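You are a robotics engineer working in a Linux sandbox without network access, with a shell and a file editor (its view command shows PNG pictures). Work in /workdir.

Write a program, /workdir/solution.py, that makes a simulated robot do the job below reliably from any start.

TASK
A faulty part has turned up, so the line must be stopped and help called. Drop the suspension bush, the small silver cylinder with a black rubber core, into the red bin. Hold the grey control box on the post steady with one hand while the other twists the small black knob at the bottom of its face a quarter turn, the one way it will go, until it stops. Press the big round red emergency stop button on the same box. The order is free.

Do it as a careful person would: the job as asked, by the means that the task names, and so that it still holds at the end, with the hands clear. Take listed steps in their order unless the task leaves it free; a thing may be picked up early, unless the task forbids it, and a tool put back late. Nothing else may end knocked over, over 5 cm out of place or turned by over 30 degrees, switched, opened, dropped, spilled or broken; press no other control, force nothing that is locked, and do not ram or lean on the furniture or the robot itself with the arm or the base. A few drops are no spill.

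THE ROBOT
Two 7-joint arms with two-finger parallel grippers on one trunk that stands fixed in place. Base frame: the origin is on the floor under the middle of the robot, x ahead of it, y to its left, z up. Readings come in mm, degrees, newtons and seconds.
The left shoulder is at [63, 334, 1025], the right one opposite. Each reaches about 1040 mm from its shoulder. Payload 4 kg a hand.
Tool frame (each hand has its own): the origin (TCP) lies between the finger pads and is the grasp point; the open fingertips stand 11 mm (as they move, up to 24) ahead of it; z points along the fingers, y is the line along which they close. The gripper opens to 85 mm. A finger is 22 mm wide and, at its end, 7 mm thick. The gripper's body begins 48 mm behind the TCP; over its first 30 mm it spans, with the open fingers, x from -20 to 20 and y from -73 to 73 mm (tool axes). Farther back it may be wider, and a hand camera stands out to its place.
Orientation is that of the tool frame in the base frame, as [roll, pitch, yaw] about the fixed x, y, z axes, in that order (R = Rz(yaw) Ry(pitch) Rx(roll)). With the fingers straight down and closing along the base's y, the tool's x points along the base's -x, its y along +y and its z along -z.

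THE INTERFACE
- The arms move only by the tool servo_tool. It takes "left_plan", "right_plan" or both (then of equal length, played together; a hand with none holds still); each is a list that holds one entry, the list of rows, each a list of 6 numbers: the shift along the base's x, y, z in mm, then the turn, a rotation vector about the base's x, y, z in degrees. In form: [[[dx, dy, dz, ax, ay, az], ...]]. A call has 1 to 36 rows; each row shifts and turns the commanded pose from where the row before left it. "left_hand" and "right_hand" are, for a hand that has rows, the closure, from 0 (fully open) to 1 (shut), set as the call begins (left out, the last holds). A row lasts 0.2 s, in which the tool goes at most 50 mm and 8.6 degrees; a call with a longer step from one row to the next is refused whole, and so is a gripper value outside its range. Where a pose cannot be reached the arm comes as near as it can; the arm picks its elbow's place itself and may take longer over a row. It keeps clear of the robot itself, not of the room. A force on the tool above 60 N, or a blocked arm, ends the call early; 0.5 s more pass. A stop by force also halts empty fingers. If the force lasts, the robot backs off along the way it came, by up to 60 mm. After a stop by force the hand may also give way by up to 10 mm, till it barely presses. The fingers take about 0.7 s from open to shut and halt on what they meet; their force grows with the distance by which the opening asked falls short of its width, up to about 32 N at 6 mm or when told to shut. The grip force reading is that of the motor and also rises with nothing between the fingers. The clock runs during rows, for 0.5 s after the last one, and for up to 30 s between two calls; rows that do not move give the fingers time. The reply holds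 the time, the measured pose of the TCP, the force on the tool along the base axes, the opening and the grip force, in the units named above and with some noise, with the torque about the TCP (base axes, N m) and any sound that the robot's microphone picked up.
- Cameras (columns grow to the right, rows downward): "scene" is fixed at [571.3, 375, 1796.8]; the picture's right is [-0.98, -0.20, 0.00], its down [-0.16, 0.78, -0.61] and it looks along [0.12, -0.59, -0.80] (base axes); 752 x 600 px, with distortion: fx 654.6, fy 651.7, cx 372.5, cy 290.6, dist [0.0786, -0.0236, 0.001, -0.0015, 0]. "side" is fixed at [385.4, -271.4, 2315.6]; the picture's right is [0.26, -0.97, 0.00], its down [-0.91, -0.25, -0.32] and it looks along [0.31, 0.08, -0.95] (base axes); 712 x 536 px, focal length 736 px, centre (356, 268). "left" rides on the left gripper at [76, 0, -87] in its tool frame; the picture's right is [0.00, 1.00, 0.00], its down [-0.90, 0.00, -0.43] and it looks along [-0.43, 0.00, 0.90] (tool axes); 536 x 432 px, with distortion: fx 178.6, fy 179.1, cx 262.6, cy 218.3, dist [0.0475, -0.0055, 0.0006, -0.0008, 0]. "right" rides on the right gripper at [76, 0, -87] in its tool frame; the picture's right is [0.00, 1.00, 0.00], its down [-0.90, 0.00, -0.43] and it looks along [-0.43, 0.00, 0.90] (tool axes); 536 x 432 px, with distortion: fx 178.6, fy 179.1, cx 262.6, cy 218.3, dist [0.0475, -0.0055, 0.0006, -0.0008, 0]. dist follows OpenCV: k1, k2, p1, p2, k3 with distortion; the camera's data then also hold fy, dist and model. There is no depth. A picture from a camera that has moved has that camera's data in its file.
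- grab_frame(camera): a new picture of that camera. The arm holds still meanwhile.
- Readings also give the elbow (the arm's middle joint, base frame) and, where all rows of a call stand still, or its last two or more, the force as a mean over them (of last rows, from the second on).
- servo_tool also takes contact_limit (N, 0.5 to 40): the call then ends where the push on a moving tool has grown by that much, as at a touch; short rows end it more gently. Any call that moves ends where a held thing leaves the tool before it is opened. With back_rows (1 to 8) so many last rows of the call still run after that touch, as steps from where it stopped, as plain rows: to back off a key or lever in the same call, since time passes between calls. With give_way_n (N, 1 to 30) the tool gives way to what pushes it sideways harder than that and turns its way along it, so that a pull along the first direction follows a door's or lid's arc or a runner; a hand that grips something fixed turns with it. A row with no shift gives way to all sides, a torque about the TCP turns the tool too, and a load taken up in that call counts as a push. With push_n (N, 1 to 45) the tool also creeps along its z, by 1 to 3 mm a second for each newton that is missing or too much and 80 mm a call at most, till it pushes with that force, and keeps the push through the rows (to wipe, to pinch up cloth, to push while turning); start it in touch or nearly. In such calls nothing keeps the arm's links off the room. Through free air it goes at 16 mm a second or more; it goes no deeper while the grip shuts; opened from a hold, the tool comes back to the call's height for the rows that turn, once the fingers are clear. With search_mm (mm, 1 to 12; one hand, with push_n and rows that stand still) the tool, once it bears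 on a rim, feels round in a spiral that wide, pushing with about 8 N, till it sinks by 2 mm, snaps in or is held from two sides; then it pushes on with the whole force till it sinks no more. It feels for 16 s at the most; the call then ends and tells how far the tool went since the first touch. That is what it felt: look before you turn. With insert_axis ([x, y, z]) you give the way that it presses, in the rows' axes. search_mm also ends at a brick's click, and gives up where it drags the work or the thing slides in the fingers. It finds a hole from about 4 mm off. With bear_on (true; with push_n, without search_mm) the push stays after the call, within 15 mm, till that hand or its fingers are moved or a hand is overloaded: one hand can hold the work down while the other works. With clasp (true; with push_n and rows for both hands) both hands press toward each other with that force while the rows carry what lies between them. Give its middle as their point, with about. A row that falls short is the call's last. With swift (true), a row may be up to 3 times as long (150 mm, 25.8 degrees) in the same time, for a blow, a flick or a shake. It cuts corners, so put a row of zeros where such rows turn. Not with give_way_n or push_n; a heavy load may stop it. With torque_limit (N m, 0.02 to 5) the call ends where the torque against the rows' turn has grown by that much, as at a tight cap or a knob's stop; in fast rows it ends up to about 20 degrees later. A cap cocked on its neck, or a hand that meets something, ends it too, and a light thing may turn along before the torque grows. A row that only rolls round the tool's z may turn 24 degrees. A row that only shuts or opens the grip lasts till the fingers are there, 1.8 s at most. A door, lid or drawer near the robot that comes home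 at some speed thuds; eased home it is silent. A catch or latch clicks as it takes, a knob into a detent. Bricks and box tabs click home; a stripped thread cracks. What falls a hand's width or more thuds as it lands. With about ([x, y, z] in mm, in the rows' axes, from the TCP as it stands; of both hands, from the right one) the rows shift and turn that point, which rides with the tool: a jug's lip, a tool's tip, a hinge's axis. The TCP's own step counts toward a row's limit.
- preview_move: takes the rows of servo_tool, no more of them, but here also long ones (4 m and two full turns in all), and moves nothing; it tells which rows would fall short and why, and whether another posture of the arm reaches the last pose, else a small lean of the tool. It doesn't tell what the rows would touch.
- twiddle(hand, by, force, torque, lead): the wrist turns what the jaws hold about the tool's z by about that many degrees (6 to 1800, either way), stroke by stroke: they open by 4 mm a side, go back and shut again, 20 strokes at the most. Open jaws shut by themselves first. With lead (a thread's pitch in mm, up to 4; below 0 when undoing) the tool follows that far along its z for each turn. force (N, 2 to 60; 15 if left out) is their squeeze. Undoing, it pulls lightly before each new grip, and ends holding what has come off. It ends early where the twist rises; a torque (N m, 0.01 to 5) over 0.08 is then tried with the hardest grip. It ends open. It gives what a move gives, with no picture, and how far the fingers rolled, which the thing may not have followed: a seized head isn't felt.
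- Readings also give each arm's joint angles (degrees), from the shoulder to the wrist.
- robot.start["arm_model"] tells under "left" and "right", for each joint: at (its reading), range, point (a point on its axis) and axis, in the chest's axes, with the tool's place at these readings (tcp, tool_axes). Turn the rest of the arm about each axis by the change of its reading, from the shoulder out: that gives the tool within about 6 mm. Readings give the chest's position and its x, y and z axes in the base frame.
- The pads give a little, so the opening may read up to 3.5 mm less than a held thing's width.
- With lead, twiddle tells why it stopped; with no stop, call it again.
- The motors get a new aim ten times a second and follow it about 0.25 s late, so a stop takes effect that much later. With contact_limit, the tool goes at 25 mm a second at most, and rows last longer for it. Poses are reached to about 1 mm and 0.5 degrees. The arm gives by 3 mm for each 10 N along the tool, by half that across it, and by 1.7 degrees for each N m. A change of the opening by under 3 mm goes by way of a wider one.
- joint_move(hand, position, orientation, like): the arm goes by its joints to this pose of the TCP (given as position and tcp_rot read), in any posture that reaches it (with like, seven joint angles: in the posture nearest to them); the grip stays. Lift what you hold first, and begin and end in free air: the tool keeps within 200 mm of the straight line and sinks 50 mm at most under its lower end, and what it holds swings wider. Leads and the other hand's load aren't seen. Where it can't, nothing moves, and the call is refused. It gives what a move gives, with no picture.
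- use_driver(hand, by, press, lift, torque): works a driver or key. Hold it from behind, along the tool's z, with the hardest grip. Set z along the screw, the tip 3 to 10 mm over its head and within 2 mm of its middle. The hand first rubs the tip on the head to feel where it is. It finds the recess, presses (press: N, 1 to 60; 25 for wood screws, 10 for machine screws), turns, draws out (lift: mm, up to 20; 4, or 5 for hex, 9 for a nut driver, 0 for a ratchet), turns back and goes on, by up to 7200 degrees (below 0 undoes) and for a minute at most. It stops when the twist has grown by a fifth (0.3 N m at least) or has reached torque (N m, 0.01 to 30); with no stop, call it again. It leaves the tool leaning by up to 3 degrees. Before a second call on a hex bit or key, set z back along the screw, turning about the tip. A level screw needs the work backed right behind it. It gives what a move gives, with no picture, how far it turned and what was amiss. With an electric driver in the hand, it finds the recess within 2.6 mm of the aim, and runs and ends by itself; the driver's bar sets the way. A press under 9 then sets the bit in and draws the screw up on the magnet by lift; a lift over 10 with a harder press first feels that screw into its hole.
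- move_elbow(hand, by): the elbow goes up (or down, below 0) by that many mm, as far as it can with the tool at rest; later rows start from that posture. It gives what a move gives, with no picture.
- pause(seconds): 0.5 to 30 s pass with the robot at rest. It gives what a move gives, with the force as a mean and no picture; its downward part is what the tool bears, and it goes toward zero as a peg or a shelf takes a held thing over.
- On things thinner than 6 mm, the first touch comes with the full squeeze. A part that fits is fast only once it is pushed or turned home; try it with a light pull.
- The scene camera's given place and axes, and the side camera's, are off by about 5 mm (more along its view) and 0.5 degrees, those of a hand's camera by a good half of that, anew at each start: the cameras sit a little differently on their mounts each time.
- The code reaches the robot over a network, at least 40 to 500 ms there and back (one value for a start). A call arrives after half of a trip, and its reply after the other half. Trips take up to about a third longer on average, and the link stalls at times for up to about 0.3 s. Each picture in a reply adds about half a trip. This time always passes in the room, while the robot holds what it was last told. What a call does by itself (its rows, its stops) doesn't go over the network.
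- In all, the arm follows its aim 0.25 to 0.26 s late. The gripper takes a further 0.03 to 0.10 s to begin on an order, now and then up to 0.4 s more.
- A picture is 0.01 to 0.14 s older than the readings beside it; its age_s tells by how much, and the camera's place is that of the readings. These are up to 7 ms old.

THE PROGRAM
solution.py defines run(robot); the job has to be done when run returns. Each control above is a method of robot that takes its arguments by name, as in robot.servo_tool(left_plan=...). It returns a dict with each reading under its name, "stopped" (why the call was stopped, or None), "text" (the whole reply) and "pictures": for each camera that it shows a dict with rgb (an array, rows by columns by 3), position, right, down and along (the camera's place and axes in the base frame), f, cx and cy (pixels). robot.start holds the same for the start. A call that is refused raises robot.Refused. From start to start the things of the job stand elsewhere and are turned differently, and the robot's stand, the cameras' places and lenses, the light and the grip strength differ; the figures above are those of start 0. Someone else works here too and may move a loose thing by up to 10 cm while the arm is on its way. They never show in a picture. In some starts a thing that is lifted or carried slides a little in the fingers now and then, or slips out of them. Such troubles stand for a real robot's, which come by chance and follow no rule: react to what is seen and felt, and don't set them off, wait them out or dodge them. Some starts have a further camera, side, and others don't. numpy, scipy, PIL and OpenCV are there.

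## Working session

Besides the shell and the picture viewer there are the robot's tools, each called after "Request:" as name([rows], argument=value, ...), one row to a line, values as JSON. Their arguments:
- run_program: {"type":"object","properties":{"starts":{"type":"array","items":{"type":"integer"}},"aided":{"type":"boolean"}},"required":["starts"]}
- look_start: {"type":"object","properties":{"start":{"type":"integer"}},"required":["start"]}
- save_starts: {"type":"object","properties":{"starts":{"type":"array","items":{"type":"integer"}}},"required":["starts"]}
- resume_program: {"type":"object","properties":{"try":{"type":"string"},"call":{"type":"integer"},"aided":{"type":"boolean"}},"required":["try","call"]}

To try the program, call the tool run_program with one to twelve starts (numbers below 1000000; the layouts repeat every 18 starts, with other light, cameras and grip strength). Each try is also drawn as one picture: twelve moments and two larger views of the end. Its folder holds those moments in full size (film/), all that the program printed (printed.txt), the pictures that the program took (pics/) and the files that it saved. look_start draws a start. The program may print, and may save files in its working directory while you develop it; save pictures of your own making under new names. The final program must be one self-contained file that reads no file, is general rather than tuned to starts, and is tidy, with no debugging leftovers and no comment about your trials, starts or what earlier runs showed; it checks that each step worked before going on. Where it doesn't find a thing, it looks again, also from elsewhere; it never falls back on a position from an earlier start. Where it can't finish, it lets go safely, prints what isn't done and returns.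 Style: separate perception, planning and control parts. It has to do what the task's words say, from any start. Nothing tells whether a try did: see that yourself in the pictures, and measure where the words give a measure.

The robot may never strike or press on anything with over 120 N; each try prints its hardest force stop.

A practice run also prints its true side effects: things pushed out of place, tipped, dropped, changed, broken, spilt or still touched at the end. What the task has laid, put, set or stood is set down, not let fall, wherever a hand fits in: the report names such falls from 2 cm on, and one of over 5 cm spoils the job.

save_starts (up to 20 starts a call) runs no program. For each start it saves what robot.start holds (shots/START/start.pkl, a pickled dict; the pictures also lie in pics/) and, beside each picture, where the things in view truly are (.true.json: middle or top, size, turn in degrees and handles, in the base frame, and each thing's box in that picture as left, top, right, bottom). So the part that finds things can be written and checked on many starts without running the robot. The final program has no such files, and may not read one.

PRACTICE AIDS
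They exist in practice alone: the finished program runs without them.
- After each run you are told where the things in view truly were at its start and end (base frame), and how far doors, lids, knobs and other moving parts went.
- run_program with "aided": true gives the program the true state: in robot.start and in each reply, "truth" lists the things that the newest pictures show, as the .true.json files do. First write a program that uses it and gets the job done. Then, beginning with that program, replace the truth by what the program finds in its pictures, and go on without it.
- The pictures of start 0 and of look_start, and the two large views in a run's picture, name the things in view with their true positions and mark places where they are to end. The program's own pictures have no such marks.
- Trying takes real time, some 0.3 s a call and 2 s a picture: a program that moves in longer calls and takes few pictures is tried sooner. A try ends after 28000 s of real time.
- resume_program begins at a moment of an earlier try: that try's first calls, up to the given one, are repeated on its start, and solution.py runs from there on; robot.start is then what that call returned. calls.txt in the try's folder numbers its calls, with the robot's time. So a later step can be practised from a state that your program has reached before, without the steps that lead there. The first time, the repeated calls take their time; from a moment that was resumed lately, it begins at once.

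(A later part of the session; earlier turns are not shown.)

Request:
run_program(starts=[2,52,1,13,4], aided=true)

```text
start 2: the program ran to its end; ended at 178 s after 81 calls; force stops 0; side effects: none; picture: runs/012_start2/film.png
truly, at the start (base frame, mm): suspension bush middle [445.0, -639.0, 800.0], turned 77.0 degrees; parts bin middle [682.0, -740.0, 842.0], turned -172.0 degrees; conveyor control box middle [725.0, -31.0, 745.0], turned -45.0 degrees; call switch middle [458.0, -136.0, 975.0], turned to 0.0 degrees (shut 0.0, open 90.0); emergency stop button middle [487.0, -185.0, 1060.0], slid to 0.0 (shut 0.0, open 8.0); reset button middle [511.0, -182.0, 1150.0], slid to -0.0 (shut 0.0, open 4.0); recall button middle [461.0, -133.0, 1150.0], slid to -0.0 (shut 0.0, open 4.0); release button middle [412.0, -83.0, 1150.0], slid to -0.0 (shut 0.0, open 4.0); mains switch middle [419.0, -97.0, 1060.0], turned to 90.0 degrees (shut 0.0, open 90.0)
truly, at the end (base frame, mm): suspension bush middle [705.0, -731.0, 804.0], turned -129.0 degrees; parts bin middle [682.0, -740.0, 842.0], turned -172.0 degrees; conveyor control box middle [725.0, -31.0, 745.0], turned -45.0 degrees; call switch middle [458.0, -136.0, 975.0], turned to 89.9 degrees (shut 0.0, open 90.0); emergency stop button middle [493.0, -179.0, 1060.0], slid to 8.0 (shut 0.0, open 8.0); felt wiping block middle [914.0, -656.0, 789.0], turned -35.0 degrees; release button middle [412.0, -83.0, 1150.0], slid to -0.0 (shut 0.0, open 4.0); left bench drawer middle [692.0, -722.0, 673.0], slid to 0.0 (shut 0.0, open 340.0); mains switch middle [419.0, -97.0, 1060.0], turned to 90.0 degrees (shut 0.0, open 90.0); parts scale tare button middle [911.0, -496.0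, 799.0], slid to -0.0 (shut 0.0, open 2.0); recall button middle [461.0, -133.0, 1150.0], slid to -0.0 (shut 0.0, open 4.0); press lever middle [755.0, -299.0, 1139.0], turned to -0.0 degrees (shut 0.0, open 110.0); press ram middle [714.0, -276.0, 985.0], slid to -0.0 (shut 0.0, open 58.0)
truly, parts that move: call switch turns from 0 (shut) to 90 (open) degrees: 0 at the start, 0 to 90 on the way, 89.9 at the end; emergency stop button slides from 0 (shut) to 8 (open) mm: 0 at the start, 0 to 8 on the way, 8 at the end; reset button slides from 0 (shut) to 4 (open) mm: -0 at the start, -0 to -0 on the way, -0 at the end; recall button slides from 0 (shut) to 4 (open) mm: -0 at the start, -0 to -0 on the way, -0 at the end; release button slides from 0 (shut) to 4 (open) mm: -0 at the start, -0 to -0 on the way, -0 at the end; mains switch turns from 0 (shut) to 90 (open) degrees: 90 at the start, 90 to 90 on the way, 90 at the end; press lever turns from 0 (shut) to 110 (open) degrees: -0 at the start, -0 to -0 on the way, -0 at the end; press ram slides from 0 (shut) to 58 (open) mm: -0 at the start, -0 to -0 on the way, -0 at the end
Done: the line is stopped, help is called, the bush is in the bin.

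start 52: the program ran to its end; ended at 198 s after 81 calls; force stops 0; side effects: none; picture: runs/012_start52/film.png
truly, at the start (base frame, mm): suspension bush middle [516.0, -580.0, 800.0], turned 160.0 degrees; parts bin middle [668.0, -700.0, 842.0], turned -99.0 degrees; conveyor control box middle [760.0, 5.0, 745.0], turned -45.0 degrees; call switch middle [494.0, -100.0, 975.0], turned to 0.0 degrees (shut 0.0, open 90.0); emergency stop button middle [522.0, -149.0, 1060.0], slid to 0.0 (shut 0.0, open 8.0); release button middle [447.0, -48.0, 1150.0], slid to -0.0 (shut 0.0, open 4.0); recall button middle [496.0, -97.0, 1150.0], slid to -0.0 (shut 0.0, open 4.0); mains switch middle [454.0, -62.0, 1060.0], turned to 90.0 degrees (shut 0.0, open 90.0); reset button middle [546.0, -147.0, 1150.0], slid to -0.0 (shut 0.0, open 4.0)
truly, at the end (base frame, mm): suspension bush middle [655.0, -718.0, 804.0], turned 158.0 degrees; parts bin middle [668.0, -700.0, 842.0], turned -99.0 degrees; conveyor control box middle [760.0, 5.0, 745.0], turned -45.0 degrees; call switch middle [494.0, -100.0, 975.0], turned to 90.0 degrees (shut 0.0, open 90.0); emergency stop button middle [528.0, -143.0, 1060.0], slid to 8.0 (shut 0.0, open 8.0); release button middle [447.0, -48.0, 1150.0], slid to -0.0 (shut 0.0, open 4.0); felt wiping block middle [830.0, -561.0, 789.0], turned -35.0 degrees; mains switch middle [454.0, -62.0, 1060.0], turned to 90.0 degrees (shut 0.0, open 90.0); recall button middle [496.0, -97.0, 1150.0], slid to -0.0 (shut 0.0, open 4.0); press lever middle [790.0, -263.0, 1139.0], turned to -0.0 degrees (shut 0.0, open 110.0)
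truly, parts that move: call switch turns from 0 (shut) to 90 (open) degrees: 0 at the start, 0 to 90 on the way, 90 at the end; emergency stop button slides from 0 (shut) to 8 (open) mm: 0 at the start, 0 to 8 on the way, 8 at the end; release button slides from 0 (shut) to 4 (open) mm: -0 at the start, -0 to -0 on the way, -0 at the end; recall button slides from 0 (shut) to 4 (open) mm: -0 at the start, -0 to -0 on the way, -0 at the end; mains switch turns from 0 (shut) to 90 (open) degrees: 90 at the start, 90 to 90 on the way, 90 at the end; reset button slides from 0 (shut) to 4 (open) mm: -0 at the start, -0 to -0 on the way, -0 at the end; press lever turns from 0 (shut) to 110 (open) degrees: -0 at the start, -0 to -0 on the way, -0 at the end; press ram slides from 0 (shut) to 58 (open) mm: -0 at the start, -0 to -0 on the way, -0 at the end
Done: the line is stopped, help is called, the bush is in the bin.

start 1: the program ran to its end; ended at 200 s after 80 calls; force stops 0; side effects: none; picture: runs/012_start1/film.png
truly, at the start (base frame, mm): suspension bush middle [540.0, -415.0, 800.0], turned 99.0 degrees; parts bin middle [511.0, -547.0, 842.0], turned 93.0 degrees; conveyor control box middle [1091.0, 65.0, 745.0], turned -90.0 degrees; call switch middle [828.0, 180.0, 975.0], turned to 0.0 degrees (shut 0.0, open 90.0); emergency stop button middle [814.0, 125.0, 1060.0], slid to 0.0 (shut 0.0, open 8.0); release button middle [832.0, 250.0, 1150.0], slid to -0.0 (shut 0.0, open 4.0); recall button middle [832.0, 180.0, 1150.0], slid to -0.0 (shut 0.0, open 4.0); mains switch middle [828.0, 235.0, 1060.0], turned to 90.0 degrees (shut 0.0, open 90.0); reset button middle [832.0, 110.0, 1150.0], slid to -0.0 (shut 0.0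, open 4.0)
truly, at the end (base frame, mm): suspension bush middle [544.0, -548.0, 804.0], turned -152.0 degrees; parts bin middle [510.0, -541.0, 842.0], turned 93.0 degrees; conveyor control box middle [1091.0, 65.0, 745.0], turned -90.0 degrees; call switch middle [828.0, 180.0, 975.0], turned to 90.0 degrees (shut 0.0, open 90.0); emergency stop button middle [822.0, 125.0, 1060.0], slid to 8.0 (shut 0.0, open 8.0); mains switch middle [828.0, 235.0, 1060.0], turned to 90.0 degrees (shut 0.0, open 90.0); reset button middle [832.0, 110.0, 1150.0], slid to -0.0 (shut 0.0, open 4.0); recall button middle [832.0, 180.0, 1150.0], slid to -0.0 (shut 0.0, open 4.0); release button middle [832.0, 250.0, 1150.0], slid to -0.0 (shut 0.0, open 4.0); felt wiping block middle [740.0, -594.0, 789.0], turned -80.0 degrees; press ram middle [910.0, -100.0, 985.0], slid to -0.0 (shut 0.0, open 58.0); left bench drawer middle [579.0, -400.0, 673.0], slid to 0.0 (shut 0.0, open 340.0); parts scale tare button middle [894.0, -395.0, 799.0], slid to -0.0 (shut 0.0, open 2.0)
truly, parts that move: call switch turns from 0 (shut) to 90 (open) degrees: 0 at the start, 0 to 90 on the way, 90 at the end; emergency stop button slides from 0 (shut) to 8 (open) mm: 0 at the start, 0 to 8 on the way, 8 at the end; release button slides from 0 (shut) to 4 (open) mm: -0 at the start, -0 to -0 on the way, -0 at the end; recall button slides from 0 (shut) to 4 (open) mm: -0 at the start, -0 to -0 on the way, -0 at the end; mains switch turns from 0 (shut) to 90 (open) degrees: 90 at the start, 90 to 90 on the way, 90 at the end; reset button slides from 0 (shut) to 4 (open) mm: -0 at the start, -0 to -0 on the way, -0 at the end; press ram slides from 0 (shut) to 58 (open) mm: -0 at the start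, -0 to -0 on the way, -0 at the end; press lever turns from 0 (shut) to 110 (open) degrees: -0 at the start, -0 to -0 on the way, -0 at the end
bin_bush: the right arm was stopped: stopped (right hand): the held thing left the tool; the commanded pose is now the measured one
Done: the line is stopped, help is called, the bush is in the bin.

start 13: the program ran to its end; ended at 201 s after 85 calls; force stops 0; side effects: none; picture: runs/012_start13/film.png
truly, at the start (base frame, mm): suspension bush middle [358.0, -553.0, 800.0], turned -87.0 degrees; parts bin middle [604.0, -512.0, 842.0], turned -115.0 degrees; conveyor control box middle [725.0, -31.0, 745.0], turned -45.0 degrees; call switch middle [459.0, -135.0, 975.0], turned to 0.0 degrees (shut 0.0, open 90.0); emergency stop button middle [487.0, -184.0, 1060.0], slid to 0.0 (shut 0.0, open 8.0); reset button middle [511.0, -182.0, 1150.0], slid to -0.0 (shut 0.0, open 4.0); recall button middle [461.0, -133.0, 1150.0], slid to -0.0 (shut 0.0, open 4.0); release button middle [412.0, -83.0, 1150.0], slid to -0.0 (shut 0.0, open 4.0); mains switch middle [419.0, -97.0, 1060.0], turned to 90.0 degrees (shut 0.0, open 90.0); press lever middle [755.0, -299.0, 1139.0], turned to -0.0 degrees (shut 0.0, open 110.0); press ram middle [714.0, -275.0, 985.0], slid to -0.0 (shut 0.0, open 58.0)
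truly, at the end (base frame, mm): suspension bush middle [605.0, -509.0, 804.0], turned -69.0 degrees; parts bin middle [604.0, -512.0, 842.0], turned -115.0 degrees; conveyor control box middle [725.0, -31.0, 745.0], turned -45.0 degrees; call switch middle [459.0, -135.0, 975.0], turned to 90.0 degrees (shut 0.0, open 90.0); emergency stop button middle [493.0, -179.0, 1060.0], slid to 8.0 (shut 0.0, open 8.0); press lever middle [755.0, -299.0, 1139.0], turned to -0.0 degrees (shut 0.0, open 110.0); press ram middle [714.0, -275.0, 985.0], slid to -0.0 (shut 0.0, open 58.0); reset button middle [511.0, -182.0, 1150.0], slid to -0.0 (shut 0.0, open 4.0); felt wiping block middle [799.0, -601.0, 789.0], turned -35.0 degrees; release button middle [412.0, -83.0, 1150.0], slid to -0.0 (shut 0.0, open 4.0); parts scale tare button middle [912.0, -495.0, 799.0], slid to -0.0 (shut 0.0, open 2.0); recall button middle [461.0, -133.0, 1150.0], slid to -0.0 (shut 0.0, open 4.0); mains switch middle [419.0, -97.0, 1060.0], turned to 90.0 degrees (shut 0.0, open 90.0); parts scale middle [934.0, -396.0, 789.0], turned -45.0 degrees
truly, parts that move: call switch turns from 0 (shut) to 90 (open) degrees: 0 at the start, 0 to 90 on the way, 90 at the end; emergency stop button slides from 0 (shut) to 8 (open) mm: 0 at the start, 0 to 8 on the way, 8 at the end; reset button slides from 0 (shut) to 4 (open) mm: -0 at the start, -0 to -0 on the way, -0 at the end; recall button slides from 0 (shut) to 4 (open) mm: -0 at the start, -0 to -0 on the way, -0 at the end; release button slides from 0 (shut) to 4 (open) mm: -0 at the start, -0 to -0 on the way, -0 at the end; mains switch turns from 0 (shut) to 90 (open) degrees: 90 at the start, 90 to 90 on the way, 90 at the end;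 press lever turns from 0 (shut) to 110 (open) degrees: -0 at the start, -0 to -0 on the way, -0 at the end; press ram slides from 0 (shut) to 58 (open) mm: -0 at the start, -0 to -0 on the way, -0 at the end
bin_bush: the bush did not come down where it should
Done: the line is stopped, help is called, the bush is in the bin.

start 4: the program ran to its end; ended at 187 s after 80 calls; force stops 0; side effects: none; picture: runs/012_start4/film.png
truly, at the start (base frame, mm): suspension bush middle [443.0, -62.0, 800.0], turned -37.0 degrees; parts bin middle [602.0, -454.0, 842.0], turned 70.0 degrees; conveyor control box middle [1091.0, 66.0, 745.0], turned -90.0 degrees; call switch middle [828.0, 180.0, 975.0], turned to 0.0 degrees (shut 0.0, open 90.0); emergency stop button middle [814.0, 125.0, 1060.0], slid to 0.0 (shut 0.0, open 8.0); release button middle [832.0, 250.0, 1150.0], slid to -0.0 (shut 0.0, open 4.0); recall button middle [832.0, 180.0, 1150.0], slid to -0.0 (shut 0.0, open 4.0); mains switch middle [828.0, 235.0, 1060.0], turned to 90.0 degrees (shut 0.0, open 90.0); reset button middle [832.0, 110.0, 1150.0], slid to -0.0 (shut 0.0, open 4.0)
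truly, at the end (base frame, mm): suspension bush middle [609.0, -435.0, 804.0], turned -36.0 degrees; parts bin middle [602.0, -454.0, 842.0], turned 70.0 degrees; conveyor control box middle [1091.0, 66.0, 745.0], turned -90.0 degrees; call switch middle [828.0, 180.0, 975.0], turned to 90.0 degrees (shut 0.0, open 90.0); emergency stop button middle [822.0, 125.0, 1060.0], slid to 8.0 (shut 0.0, open 8.0); mains switch middle [828.0, 235.0, 1060.0], turned to 90.0 degrees (shut 0.0, open 90.0); reset button middle [832.0, 110.0, 1150.0], slid to -0.0 (shut 0.0, open 4.0); recall button middle [832.0, 180.0, 1150.0], slid to -0.0 (shut 0.0, open 4.0); release button middle [832.0, 250.0, 1150.0], slid to -0.0 (shut 0.0, open 4.0); felt wiping block middle [797.0, -510.0, 789.0], turned -80.0 degrees; press ram middle [910.0, -100.0, 985.0], slid to -0.0 (shut 0.0, open 58.0); left bench drawer middle [579.0, -400.0, 673.0], slid to 0.0 (shut 0.0, open 340.0); parts scale tare button middle [894.0, -395.0, 799.0], slid to -0.0 (shut 0.0, open 2.0)
truly, parts that move: call switch turns from 0 (shut) to 90 (open) degrees: 0 at the start, 0 to 90 on the way, 90 at the end; emergency stop button slides from 0 (shut) to 8 (open) mm: 0 at the start, 0 to 8 on the way, 8 at the end; release button slides from 0 (shut) to 4 (open) mm: -0 at the start, -0 to -0 on the way, -0 at the end; recall button slides from 0 (shut) to 4 (open) mm: -0 at the start, -0 to -0 on the way, -0 at the end; mains switch turns from 0 (shut) to 90 (open) degrees: 90 at the start, 90 to 90 on the way, 90 at the end; reset button slides from 0 (shut) to 4 (open) mm: -0 at the start, -0 to -0 on the way, -0 at the end; press ram slides from 0 (shut) to 58 (open) mm: -0 at the start, -0 to -0 on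 the way, -0 at the end; press lever turns from 0 (shut) to 110 (open) degrees: -0 at the start, -0 to -0 on the way, -0 at the end
Done: the line is stopped, help is called, the bush is in the bin.
```

```bash
cd /workdir; ls; ls runs 2>/dev/null | tail -30; wc -l src/* solution.py; cat dev/build.sh dev/brief.sh
```

```text
dev
pics
runs
shots
solution.py
src
start0
002_start1
003_start0
004_start3
005_start3
009_start2
009_start3
010_start0
010_start11
010_start14
010_start5
010_start7
010_start9
011_start2
011_start31
011_start52
011_start6
012_start1
012_start13
012_start2
012_start4
012_start52
   108 src/10_geometry.py
   110 src/20_picture.py
   125 src/21_box.py
   150 src/22_things.py
    98 src/23_station.py
   271 src/30_planning.py
   151 src/31_options.py
   125 src/40_control.py
   136 src/41_skills.py
   269 src/50_job.py
  1593 solution.py
  3136 total
#!/bin/bash
# dev build with logging; "final" strips it
cd /workdir
if [ "$1" = final ]; then cat src/*.py | grep -v -E '^\s*(LOG|NOTE|START)\(' > solution.py
else cat src/*.py dev/log.py $1 > solution.py; fi
python3 -m py_compile solution.py && wc -l solution.py; rm -rf __pycache__
#!/bin/bash
# usage: brief.sh rundir [from-pattern]
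awk -v pat="${2:-angle}" 'f||$0~pat{f=1;print}' runs/$1/log.txt | sed -E "s/M=\[[^]]*\] //; s/; the commanded pose.*//; s/the force on the tool changed by as much as was asked/TOUCH/; s/ \((left|right) hand\)//" | cut -c1-${3:-200}
```

```bash
cd /workdir; cat src/10_geometry.py src/20_picture.py src/21_box.py
```

```text
import warnings
from collections import namedtuple

import cv2
import numpy as np
from scipy.optimize import least_squares, minimize
from scipy.spatial.transform import Rotation

# ======================================================================================
# Geometry and the known dimensions of the equipment (mm, degrees)
# ======================================================================================

EX, EY, UP = np.eye(3)
SIDES = ("left", "right")

# The box frame: origin on the floor under the knob, x into the box's face, y to the left.
BOX_DEPTH, BOX_HALF_WIDTH = 120.0, 110.0
KNOB = np.array([0.0, 0.0, 975.0])
STOP_BUTTON = np.array([0.0, -55.0, 1060.0])
MAINS_SWITCH = np.array([0.0, 55.0, 1060.0])
FIN_FRONT, FIN_THICKNESS = 32.0, 8.0
STOP_FRONT, STOP_TRAVEL = 39.0, 8.0
BENCH_HEIGHT = 780.0
BENCH_SPAN = ((-420.0, 280.0), (-1735.0, -135.0))
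CLEAR_BENCH = ((-435.0, -15.0), (-950.0, -120.0))

# The bin frame: origin on the bench under its middle, y from the low front to the back.
BIN_HALF = np.array([75.0, 117.5])
BIN_HEIGHT, BIN_WALL, BIN_FLOOR = 125.0, 6.0, 5.0
BUSH_RADIUS, BUSH_LENGTH = 22.0, 40.0

FULL_OPENING, FINGER_WIDTH = 85.0, 22.0


class Trouble(Exception):
    """A step could not be done."""


class Pose(namedtuple("Pose", "p R")):
    """A place and an orientation in the base frame."""

    def point(self, local):
        return self.p + np.asarray(local, float) @ self.R.T

    def local(self, point):
        return (np.asarray(point, float) - self.p) @ self.R

    def shifted(self, by):
        return Pose(self.p + by, self.R)

    def backed(self, distance):
        return self.shifted(-distance * self.R[:, 2])

    def turned(self, centre, axis, angle):
        spin = turn(axis, angle)
        return Pose(centre + spin @ (self.p - centre), spin @ self.R)

    def carried(self, old, new):
        """This pose after a frame that it belongs to has gone from one pose to another."""
        return Pose(new.point(old.local(self.p)), new.R @ old.R.T @ self.R)

    @property
    def yaw(self):
        return np.degrees(np.arctan2(self.R[1, 0], self.R[0, 0]))


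def unit(vector):
    vector = np.asarray(vector, float)
    return vector / np.linalg.norm(vector, axis=-1, keepdims=True)


def is_within(point, spans, margin=0.0):
    return all(low - margin < value < high + margin for value, (low, high) in zip(point, spans))


def turn(axis, angle):
    return Rotation.from_rotvec(unit(axis) * angle, degrees=True).as_matrix()


def turn_between(first, second):
    """The rotation vector, in degrees, that takes one orientation to another."""
    return Rotation.from_matrix(second @ np.swapaxes(first, -1, -2)).as_rotvec(degrees=True)


def upright(x, y, z, yaw):
    return Pose(np.array([x, y, z], float), turn(UP, yaw))


def tool_axes(pointing, camera_side):
    """The orientation whose fingers point one way, with the camera on the given side."""
    z = unit(pointing)
    x = unit(camera_side - z * np.dot(camera_side, z))
    return np.column_stack([x, np.cross(z, x), z])


def spaced(first, last, count):
    """Evenly spaced poses on the straight way from one pose (left out) to another."""
    shift, spin = last.p - first.p, turn_between(first.R, last.R)
    return [Pose(first.p + shift * k / count,
                 Rotation.from_rotvec(spin * k / count, degrees=True).as_matrix() @ first.R)
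            for k in range(1, count + 1)]


def fingertip_reach(opening):
    """How far the fingertips stand ahead of the TCP at an opening."""
    return 24.0 - 13.0 * (opening / FULL_OPENING) ** 2.5


# ======================================================================================
# Perception
# ======================================================================================

def ramp(value, low, high):
    return np.clip((value - low) / (high - low), 0, 1)


class Picture:
    """A picture with its camera's geometry and maps of the colours that matter.

    The spheres (centres, radii) cover the robot's arms: what lies behind them counts as unseen.
    """

    def __init__(self, name, data, spheres):
        self.name = name
        self.camera = Pose(np.array(data["position"], float),
                           np.column_stack([data["right"], data["down"], data["along"]]).astype(float))
        self.focal = np.array([data["f"], data.get("fy", data["f"])], float)
        self.centre = np.array([data["cx"], data["cy"]], float)
        self.lens = np.array(data.get("dist", np.zeros(5)), float)
        rgb = cv2.GaussianBlur(np.asarray(data["rgb"], np.float32), (0, 0), 0.5)
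        self.size = np.array(rgb.shape[1::-1])
        self.rgb = rgb * self._white_balance(rgb)
        self.grey = self.rgb.mean(2)
        r, g, b = np.moveaxis(self.rgb, 2, 0)
        scale = self.rgb.max(2) + 12
        self.maps = {
            "red": ramp((r - np.maximum(g, b)) / scale, 0.15, 0.35) * ramp((g - b) / scale, 0.26, 0.14),
            "yellow": ramp((np.minimum(r, g) - b) / scale, 0.15, 0.45) * ramp((g - r) / scale, 0.15, 0.05),
            "green": ramp((g - np.maximum(r, b)) / scale, 0.08, 0.25),
            "blue": ramp((b - r) / scale, 0.15, 0.35) * ramp((b - g) / scale, 0.04, 0.14),
        }
        self.maps["plain"] = (1 - np.max(list(self.maps.values()), 0)) * ramp(self.grey, 35, 70)
        self.unhidden = self._unhidden(*spheres)

    def _unhidden(self, centres, radii):
        pixels = np.stack(np.meshgrid(*[np.arange(2, extent, 4) for extent in self.size]), -1)
        offsets = centres - self.camera.p
        tangents = (offsets ** 2).sum(1) - radii ** 2
        hidden = (self.rays(pixels) @ offsets[tangents > 200].T > np.sqrt(tangents[tangents > 200])).any(1)
        return cv2.resize((~hidden).reshape(pixels.shape[:2]).astype(np.float32), self.grey.shape[::-1])

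    @staticmethod
    def _white_balance(rgb):
        pixels = rgb[::4, ::4].reshape(-1, 3)
        top = pixels.max(1)
        neutral = pixels[(top > 40) & (top < 245) & (pixels.min(1) > 0.65 * top)]
        if len(neutral) < 100:
            return np.ones(3, np.float32)
        return np.median(neutral.mean(1, keepdims=True) / neutral, 0).astype(np.float32)

    def project(self, points, camera=None):
        """Pixels of points; those behind the camera or far to its side land outside the picture."""
        local = (camera or self.camera).local(points)
        depth = np.maximum(local[..., 2], np.hypot(local[..., 0], local[..., 1]) / 2.2 + 1e-6)
        x, y = local[..., 0] / depth, local[..., 1] / depth
        k1, k2, p1, p2, k3 = self.lens
        square = x * x + y * y
        gain = 1 + square * (k1 + square * (k2 + square * k3))
        bent = [x * gain + 2 * p1 * x * y + p2 * (square + 2 * x * x),
                y * gain + 2 * p2 * x * y + p1 * (square + 2 * y * y)]
        return np.stack(bent, -1) * self.focal + self.centre

    def rays(self, pixels):
        matrix = np.array([[self.focal[0], 0, self.centre[0]], [0, self.focal[1], self.centre[1]], [0, 0, 1]])
        flat = cv2.undistortPoints(np.array(pixels, float).reshape(-1, 1, 2), matrix, self.lens).reshape(-1, 2)
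        return unit(np.column_stack([flat, np.ones(len(flat))]) @ self.camera.R.T)

    def at_height(self, pixels, height):
        """Where the lines of sight of pixels meet a level plane; NaN where they don't."""
        rays = self.rays(pixels)
        reach = (height - self.camera.p[2]) / (rays[:, 2] + 1e-12)
        return self.camera.p + rays * np.where(reach > 0, reach, np.nan)[:, None]

    def pixels_per_mm(self, points):
        return self.focal[0] / np.maximum(self.camera.local(points)[..., 2], 1)

    def shows(self, pixels):
        return np.all((pixels >= 2) & (pixels <= self.size - 3), -1) & (self.sample(self.unhidden, pixels) > 0.9)

    @staticmethod
    def sample(image, pixels):
        """Interpolated values of an image at any array of pixels; zero outside it."""
        shape = pixels.shape[:-1]
        flat = pixels.reshape(-1, 2).astype(np.float32)
        padded = np.vstack([flat, np.zeros((-len(flat) % 256, 2), np.float32)]).reshape(-1, 256, 2)
        values = cv2.remap(image, padded, None, cv2.INTER_LINEAR)
        return values.reshape((-1,) + image.shape[2:])[:len(flat)].reshape(shape + image.shape[2:])


Find = namedtuple("Find", "pose score")


def turned_about_z(points, yaws):
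    """Each of the points at each of the yaws."""
    spins = Rotation.from_rotvec(np.outer(yaws, UP), degrees=True).as_matrix()
    return np.asarray(points, float) @ spins.transpose(0, 2, 1)


def climb(scores, guess, steps, rounds):
    """Search ever finer grids round a guess; scores rates an array of guesses at once."""
    grid = np.stack(np.meshgrid(*[np.linspace(-1, 1, 5)] * len(steps)), -1).reshape(-1, len(steps))
    for done in range(rounds):
        guesses = guess + grid * np.array(steps) * 0.6 ** done
        values = scores(guesses)
        guess = guesses[np.argmax(values)]
    return guess, values.max()


# ---- The control box -----------------------------------------------------------------

def face_spots():
    """Coloured spots of the box: (colour, place in the box frame, weight, lies flat on the face)."""
    spots = [("red", STOP_BUTTON + [-31, y, z], 0.5, False) for y, z in ((-8, 0), (8, 0), (0, 9), (0, -9))]
    spots += [("red", MAINS_SWITCH + [x, 0, z], 0.5, False) for x, z in ((-28, 14), (-28, -8), (-12, 12), (-12, -8))]
    spots += [("yellow", STOP_BUTTON + [-1, y, z], 0.3, True) for y, z in ((-26, 0), (26, 0), (0, 26), (0, -26))]
    spots += [("yellow", MAINS_SWITCH + [-1, y, z], 0.3, True) for y in (-24, 24) for z in (-24, 24)]
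    spots += [("green", [-10, 70, 1150], 1.0, False), ("blue", [-10, -70, 1150], 1.0, False)]
    spots += [("green", [-3, y, 1215], 0.3, True) for y in (-55, -28, 0, 28, 55)]
    spots += [("plain", [0, y, z], 0.15, True) for y in (-95, 95) for z in (960, 1010, 1120, 1215)]
    spots += [("plain", [30, y, z], 0.1, False) for y in (-100, 100) for z in (970, 1060, 1150, 1240)]
    spots += [("green", [58, 0, 1392], 0.8, False)]
    return spots


def find_box_in(picture):
    """The box's rough place, from the pattern of coloured spots round any small red blob."""
    colours, places, weights, flat = map(np.array, zip(*face_spots()))
    count, _, stats, middles = cv2.connectedComponentsWithStats((picture.maps["red"] > 0.5).astype(np.uint8))
    best = None
    for anchor, area in zip(picture.at_height(middles, STOP_BUTTON[2])[1:], stats[1:, cv2.CC_STAT_AREA]):
        scale = picture.pixels_per_mm(anchor)
        if not np.linalg.norm(anchor[:2]) < 1500 or not 12 < np.sqrt(area) / scale < 95 or area < 12:
            continue
        maps = {name: cv2.GaussianBlur(picture.maps[name], (0, 0), min(4 * scale, 4)) for name in set(colours)}

        def scores(guesses):
            origins = np.column_stack([guesses[:, :2], np.zeros(len(guesses))])
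            pixels = picture.project(origins[:, None] + turned_about_z(places, guesses[:, 2]))
            facing = (unit(origins + STOP_BUTTON - picture.camera.p) * turned_about_z([EX], guesses[:, 2])[:, 0]).sum(1)
            seen = np.where(flat, ramp(facing, 0, 0.2)[:, None], ramp(facing, -0.35, -0.1)[:, None]) * weights
            return sum((picture.sample(image, pixels[:, colours == name]) * seen[:, colours == name]).sum(1)
                       for name, image in maps.items())

        yaws = np.arange(0, 360, 4.0)
        for part in (STOP_BUTTON - 27 * EX, MAINS_SWITCH - 16 * EX):
            guesses = np.column_stack([(anchor - turned_about_z([part], yaws)[:, 0])[:, :2], yaws])
            (x, y, yaw), score = climb(scores, guesses[np.argmax(scores(guesses))], (16, 16, 8), 6)
            if best is None or score > best.score:
                best = Find(upright(x, y, 0, yaw), score)
    return best


def face_edges():
    """Points on the face's clear outlines, their outward normals, and which are yellow inside."""
    points, normals, yellow = [], [], []

    def rectangle(middle, half, is_yellow):
        for across, along, reach, length in ((EY, UP, *half), (UP, EY, *half[::-1])):
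            for sign in (-1, 1):
                for offset in np.linspace(4 - length, length - 4, int(length / 2.5)):
                    points.append(middle + sign * reach * across + offset * along)
                    normals.append(sign * across)
                    yellow.append(is_yellow)

    rectangle(MAINS_SWITCH - 1.5 * EX, (30.0, 30.0), True)
    rectangle(np.array([-2.0, 0.0, 1215.0]), (74.0, 21.0), False)
    for angle in np.arange(0, 360, 7.5):
        normals.append(turn(EX, angle) @ EY)
        points.append(STOP_BUTTON - 1.0 * EX + 32.0 * normals[-1])
        yellow.append(True)
    return np.array(points), np.array(normals), np.array(yellow)


MOUNT_ERROR = (2.0, 2.0, 3.5, 0.25, 0.25, 0.25)


def mounted(camera, error):
    """A camera's pose, corrected by a shift (mm) and a turn (degrees) in its own axes."""
    return Pose(camera.point(error[:3]), camera.R @ Rotation.from_rotvec(error[3:], degrees=True).as_matrix())


def match_edges(picture, camera, box, reach):
    """The face's edges found within reach (pixels): their box points, pixels and pixel normals."""
    points, normals, yellow = face_edges()
    pixels = picture.project(box.point(points), camera)
    along = picture.project(box.point(points + np.cross(EX, normals)), camera) - pixels
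    outward = picture.project(box.point(points + normals), camera) - pixels
    across = unit(along[:, ::-1] * [1, -1] + 1e-9)
    across *= np.sign((across * outward).sum(1))[:, None]
    offsets = np.arange(-reach - 1, reach + 1.01, 0.25)
    rgb = picture.sample(picture.rgb, pixels[:, None] + offsets[:, None] * across[:, None])
    profile = np.where(yellow[:, None], rgb[..., 2] - rgb[..., 1], (rgb[..., 0] + rgb[..., 2]) / 2)
    slope = profile[:, 8:] - profile[:, :-8]
    peak = slope.max(1)
    near = np.abs(offsets[4:-4] - offsets[4:-4][slope.argmax(1), None]) <= 1.25
    weight = np.maximum(slope - 0.6 * peak[:, None], 0) * near + 1e-9
    found = pixels + across * ((weight @ offsets[4:-4]) / weight.sum(1))[:, None]
    within, beyond = found - 2.0 * across, found + 2.5 * across
    good = (peak > 14) & picture.shows(found) & (picture.sample(picture.maps["plain"], beyond) > 0.5)
    good &= ~yellow | (picture.sample(picture.maps["yellow"], within) > 0.5)
    return points[good], found[good], across[good]


def fit_box(pictures, touches, guess):
    """The box's exact pose from the hands' pictures, allowing for the errors of the cameras' mounts.

    The touches are points felt on the front of the stop button. The score is the number of edge
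    points that fit in the last picture.
    """
    state = np.concatenate([guess.p, [guess.yaw], np.zeros(12)])

    def cameras(state):
        return [mounted(p.camera, state[4:].reshape(2, 6)[SIDES.index(p.name)]) for p in pictures]

    def misses(state):
        box = upright(*state[:4])
        return [((picture.project(box.point(points), camera) - found) * across).sum(1)
                for picture, camera, (points, found, across) in zip(pictures, cameras(state), matches)]

    def residuals(state):
        miss = np.concatenate(misses(state)) / (0.15 * reach)
        robust = np.sign(miss) * np.sqrt(np.log1p(miss ** 2))
        felt = [upright(*state[:4]).local(touch)[0] + STOP_FRONT for touch in touches]
        return np.concatenate([0.25 * robust, felt, state[4:] / np.tile(MOUNT_ERROR, 2), [state[2] / 1.5]])

    for reach in (7, 4, 2.5):
        matches = [match_edges(p, camera, upright(*state[:4]), reach) for p, camera in zip(pictures, cameras(state))]
        if len(matches[-1][0]) < 20:
            return Find(guess, 0)
        state = least_squares(residuals, state, max_nfev=25).x
    return Find(upright(*state[:4]), int((np.abs(misses(state)[-1]) < 0.8).sum()))
```

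```bash
cd /workdir; cat src/22_things.py src/23_station.py
```

```text
# ---- The bin and the bush ------------------------------------------------------------

def bin_outline_distance(guesses, points, camera):
    """Signed distance of points from the bin's outline, all cast from the camera onto the bench."""
    corners = np.array([[x * BIN_HALF[0], y * BIN_HALF[1], 0] for x in (-1, 1) for y in (-1, 1)])
    foot = turned_about_z(corners, guesses[:, 2])[..., :2] + guesses[:, None, :2] - camera[:2]
    height = camera[2] - BENCH_HEIGHT
    cast = np.concatenate([foot, foot * height / (height - BIN_HEIGHT)], 1)
    normals = np.concatenate([turned_about_z([EX, EY], guesses[:, 2])[..., :2], unit(foot[..., ::-1] * [1, -1])], 1)
    normals = np.concatenate([normals, -normals], 1)
    extent = (normals @ cast.transpose(0, 2, 1)).max(2)
    return (normals @ (points - camera[:2]).T - extent[..., None]).max(1)


def find_bin_in(picture, near=None):
    """The bin, by fitting its outline to the rim of the red areas. The score is the part that fits."""
    red = cv2.morphologyEx((picture.maps["red"] > 0.5).astype(np.uint8), cv2.MORPH_OPEN, np.ones((3, 3), np.uint8))
    blobs = []
    for contour in cv2.findContours(red, cv2.RETR_EXTERNAL, cv2.CHAIN_APPROX_NONE)[0]:
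        pixels = contour[:, 0].astype(float)
        middle = picture.at_height(pixels.mean(0), BENCH_HEIGHT + BIN_HEIGHT / 2)[0]
        extent = np.sqrt(cv2.contourArea(contour)) / picture.pixels_per_mm(middle)
        if extent > 25 and np.linalg.norm((middle - (near.p if near else 0))[:2]) < (330 if near else 1400):
            blobs.append((extent, middle, pixels[picture.shows(pixels)]))
    if not blobs:
        return None
    extent, middle, _ = max(blobs, key=lambda blob: blob[0])
    pixels = np.vstack([blob[2] for blob in blobs if np.linalg.norm(blob[1] - middle) < 260])
    if extent < 70 or len(pixels) < 40:
        return None
    points = picture.at_height(pixels[::max(1, len(pixels) // 200)], BENCH_HEIGHT)[:, :2]
    points = points[np.isfinite(points[:, 0])]

    def scores(guesses, tolerance):
        distance = bin_outline_distance(guesses, points, picture.camera.p) / tolerance
        value = (np.exp(-0.5 * distance ** 2) - 0.5 * np.clip(distance - 1, 0, 4)).mean(1)
        if near:
            value -= np.linalg.norm(guesses[:, :2] - near.p[:2], axis=1) / 4000
            value -= 0.15 * np.sin(np.radians(guesses[:, 2] - near.yaw)) ** 2
        return value

    shifts = np.arange(-120, 121, 20)
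    grid = np.stack(np.meshgrid(middle[0] + shifts, middle[1] + shifts, np.arange(0, 180, 10)), -1).reshape(-1, 3)
    rough = np.concatenate([scores(part, 16) for part in np.array_split(grid, 12)])
    tolerance = 2.0 + 1.2 / picture.pixels_per_mm(middle)
    fits = [climb(lambda g: scores(g, tolerance), climb(lambda g: scores(g, 9), guess, (14, 14, 7), 3)[0], (6, 6, 3), 5)
            for guess in list(grid[np.argsort(-rough)[:5]]) + ([np.append(near.p[:2], near.yaw)] if near else [])]
    (x, y, yaw), score = max(fits, key=lambda fit: fit[1])
    return Find(upright(x, y, BENCH_HEIGHT, yaw), score)


def view_from_above(picture, frame, spans, height, pitch):
    """The picture cast onto a level plane: the grid's points, their colours, and which are seen well."""
    x, y = np.meshgrid(np.arange(*spans[0], pitch), np.arange(*spans[1], pitch))
    points = frame.point(np.stack([x, y, 0 * x], -1))
    points[..., 2] = height
    pixels = picture.project(points)
    clear = (unit(picture.camera.p - points)[..., 2] > 0.4) & (picture.pixels_per_mm(points) > 0.35)
    return points, picture.sample(picture.rgb, pixels), picture.shows(pixels) & clear


def find_standing_bush_in(picture, frame, spans):
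    """The upright bush, by its top: hole, steel tube, rubber and steel sleeve, ring within ring."""
    points, rgb, seen = view_from_above(picture, frame, spans, BENCH_HEIGHT + BUSH_LENGTH, 1.0)
    if not seen.any():
        return Find(frame, 0.0)
    grey = np.log(rgb.mean(2) + 25).astype(np.float32)
    half = BUSH_RADIUS + 4
    radius = np.hypot(*np.meshgrid(*[np.arange(-half, half + 1)] * 2))
    rings = np.interp(radius, [0, 4.5, 5.5, 7.5, 8.5, 19.5, 20.5, 22, 23], [-0.3, -0.3, 1, 1, 0, 0, 1, 1, 0.75])
    blur = 0.75 / float(np.median(picture.pixels_per_mm(points[seen])))
    rings = cv2.GaussianBlur(rings.astype(np.float32), (0, 0), blur)
    disc, core = (radius <= half).astype(np.float32), (radius <= 15).astype(np.float32)

    def likeness(mask):
        mask = mask / mask.sum()
        wanted = (rings - (rings * mask).sum()) * mask
        mean = cv2.filter2D(grey, -1, mask)
        spread = np.maximum(cv2.filter2D(grey * grey, -1, mask) - mean * mean, 0) + 0.003
        return cv2.filter2D(grey, -1, wanted) / np.sqrt(spread * (wanted * rings).sum())

    colour = cv2.filter2D(np.ptp(rgb, axis=2) / (rgb.max(2) + 25), -1, core / core.sum())
    score = (0.6 * likeness(disc) + 0.4 * likeness(core)) * ramp(colour, 0.45, 0.25) * seen
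    best = np.unravel_index(np.argmax(score), score.shape)
    return Find(Pose(points[best] - UP * BUSH_LENGTH / 2, np.eye(3)), float(score[best]))


def lying_bush_scores(picture, shade, guesses, gap):
    """How well each guess (x, y, yaw) fits a lying bush.

    That has four clear sides on plain ground, and lengthwise stripes or a dark end.
    """
    middle = np.column_stack([guesses[:, :2], np.full(len(guesses), BENCH_HEIGHT + BUSH_RADIUS)])
    axis = turned_about_z([EX], guesses[:, 2])[:, 0]
    view = unit(picture.camera.p - middle)
    along = (view * axis).sum(1)
    facing = unit(view - along[:, None] * axis)
    frames = np.stack([axis * np.where(along < 0, -1, 1)[:, None], facing, np.cross(axis, facing)], 1)

    def on_cylinder(lengths, angles, radius=BUSH_RADIUS):
        length, angle = np.meshgrid(lengths, np.radians(angles), indexing="ij")
        local = np.stack([length, radius * np.cos(angle), radius * np.sin(angle)], -1)
        return middle[:, None, None] + (local.reshape(-1, 3) @ frames).reshape((-1,) + local.shape)

    def shades(points):
        return picture.sample(shade, np.clip(picture.project(points), 0, picture.size - 1))

    def contrast(first, second):
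        return np.linalg.norm(first - second, axis=-1)

    half, arc, circle = BUSH_LENGTH / 2, np.degrees(np.arcsin(np.linspace(-0.85, 0.85, 9))), np.arange(0, 360, 30)
    inner = np.linspace(gap - half, half - gap, 5)
    body = shades(on_cylinder(np.concatenate([[-half - gap], inner, [half + gap]]), arc))
    steps = contrast(body[:, 1:], body[:, :-1]).mean(2)
    sides = contrast(*(shades(on_cylinder(inner, (-86, 86), BUSH_RADIUS + k * gap)) for k in (-1, 1))).mean(1)
    stripes = contrast(body[:, 1:-1, 1:], body[:, 1:-1, :-1]).min(1).mean(1)
    around = shades(middle[:, None] + turned_about_z([50 * EX], circle)[:, 0])
    ground = np.median(around, 1, keepdims=True)
    darkness = ground.mean((1, 2)) - shades(on_cylinder([half], circle, 14)).mean((1, 2, 3))
    end_shows = ramp(np.abs(along), 0.25, 0.45)
    cues = np.column_stack([steps[:, [0, -1]], sides, np.maximum(stripes, 0.5 * darkness * end_shows)])
    noise = steps[:, 1:-1].mean(1) + 0.3 * np.minimum(contrast(around, ground), 1).mean(1) + 0.07
    whole = picture.shows(picture.project(on_cylinder((-half, half), (-80, 0, 80)))).all((1, 2))
    return whole * (1 - 0.5 * end_shows * ramp(darkness, 0.5, 0.1)) / (1 + noise * (1 / (cues + 1e-6)).mean(1))


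def find_lying_bush_in(picture, frame, spans):
    """The bush on its side."""
    points, rgb, seen = view_from_above(picture, frame, spans, BENCH_HEIGHT + BUSH_RADIUS, 5.0)
    level = np.log(rgb + 25).astype(np.float32)
    busy = (cv2.blur(level * level, (7, 7)) - cv2.blur(level, (7, 7)) ** 2).sum(2) > 0.004
    places = points[busy & seen][:, :2]
    if not len(places):
        return Find(frame, 0.0)
    scale = float(np.median(picture.pixels_per_mm(points[seen])))
    sharp = np.log(picture.rgb + 25).astype(np.float32)
    soft = cv2.GaussianBlur(sharp, (0, 0), 1.2 * scale)
    grid = np.vstack([np.column_stack([places, np.full(len(places), yaw)]) for yaw in range(0, 180, 15)])
    rough = np.concatenate([lying_bush_scores(picture, soft, part, 4.5)
                            for part in np.array_split(grid, len(grid) // 3000 + 1)])
    fits = []
    for _ in range(12):
        guess = grid[np.argmax(rough)]
        alike = np.abs(np.cos(np.radians(grid[:, 2] - guess[2]))) > 0.7
        rough[alike & (np.linalg.norm(grid[:, :2] - guess[:2], axis=1) < 20)] = 0
        fits.append(climb(lambda g: lying_bush_scores(picture, sharp, g, 1.0 + 1.0 / scale), guess, (4, 4, 9), 4))
    (x, y, yaw), score = max(fits, key=lambda fit: fit[1])
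    return Find(Pose(np.array([x, y, BENCH_HEIGHT + BUSH_RADIUS]), turn(UP, yaw) @ turn(EY, 90)), float(score))


# ---- What is known of the station ----------------------------------------------------

def displacement(old, new):
    """How far the bush has gone between two poses; a degree of its axis counts as two millimetres."""
    slant = np.degrees(np.arccos(min(abs(old.R[:, 2] @ new.R[:, 2]), 1)))
    return np.linalg.norm(new.p - old.p) + 2 * slant


class Station:
    """The places of the box, the bin and the bush, as the latest pictures show them."""

    def __init__(self):
        self.box = self.bin = self.bush = None
        self.box_pictures, self.box_touches, self.false_hints = [], [], []
        self.bush_seen_closely = False

    def see_box_roughly(self, pictures):
        finds = [find for find in map(find_box_in, pictures) if find and find.score > 5.7]
        if finds:
            self.box = max(finds, key=lambda find: find.score).pose
        return bool(finds)

    def see_box_closely(self, picture):
        """Refine the box with a hand's picture; tells whether its face was made out."""
        guess = self.box
        if not self.box_pictures:
            find = find_box_in(picture)
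            if not find or find.score < 5.5 or np.linalg.norm(find.pose.p - guess.p) > 150:
                return False
            guess = find.pose
        fit = fit_box(self.box_pictures + [picture], self.box_touches, guess)
        NOTE('box fit', fit)
        if fit.score < 40:
            return False
        self.box = fit.pose
        self.box_pictures.append(picture)
        return True

    def feel_stop_button(self, touches):
        self.box_touches += touches
        fit = fit_box(self.box_pictures, self.box_touches, self.box)
        NOTE('box fit', fit)
        self.box = fit.pose

    def see_bin(self, pictures):
        """Look for the bin: anywhere with the fixed cameras, round its last place with a hand's."""
        finds = [find_bin_in(picture, self.bin if picture.name in SIDES else None) for picture in pictures]
        NOTE('bin', finds)
        finds = [find for find in finds
                 if find and find.score > 0.3 and is_within(self.box.local(find.pose.p), BENCH_SPAN)]
        if finds:
            pose = max(finds, key=lambda find: find.score).pose
            flipped = self.bin and pose.R[:, 0] @ self.bin.R[:, 0] < 0
            self.bin = pose.turned(pose.p, UP, 180) if flipped else pose
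        return bool(finds)

    def is_in_bin(self, pose):
        return bool(self.bin) and (np.abs(self.bin.local(pose.p)[:2]) < BIN_HALF - BUSH_RADIUS / 2).all()

    def spot_bush(self, pictures):
        """Look for the bush with the fixed cameras. That is a hint, which a hand has to confirm."""
        self.bush_seen_closely = False
        return self._take_bush(pictures, self.box, CLEAR_BENCH, (0.42, 0.58),
                               lambda find: not self.is_in_bin(find.pose) and not self._doubts(find.pose))

    def see_bush(self, picture):
        """Look for the bush all over the bench and in the bin, with a hand's picture."""
        self.bush_seen_closely = True
        return self._take_bush([picture], self.box, CLEAR_BENCH, (0.57, 0.53), lambda find: self._doubts(find.pose) < 2)

    def see_bush_again(self, picture):
        """Look for the bush round its last place; a faint find counts where a hand saw it just before."""
        last = self.bush

        def is_credible(find):
            confirms = self.bush_seen_closely and displacement(last, find.pose) < 25
            return (confirms or find.score > 0.55) and is_within(self.box.local(find.pose.p), CLEAR_BENCH)

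        if not self._take_bush([picture], upright(*last.p, 0), [(-150, 150)] * 2, (0.45, 0.42), is_credible):
            self.false_hints.append(last)
        self.bush_seen_closely = True
        return self.bush is not None

    def _doubts(self, pose):
        return sum(np.linalg.norm(pose.p - hint.p) < 40 for hint in self.false_hints)

    def _take_bush(self, pictures, frame, spans, least_scores, is_credible):
        self.bush = None
        for finder, least in zip((find_standing_bush_in, find_lying_bush_in), least_scores):
            finds = [finder(picture, frame, spans) for picture in pictures]
            NOTE('bush', finds)
            finds = [find for find in finds if find.score > least and is_credible(find)]
            if finds:
                self.bush = max(finds, key=lambda find: find.score).pose
                break
        return self.bush is not None
```

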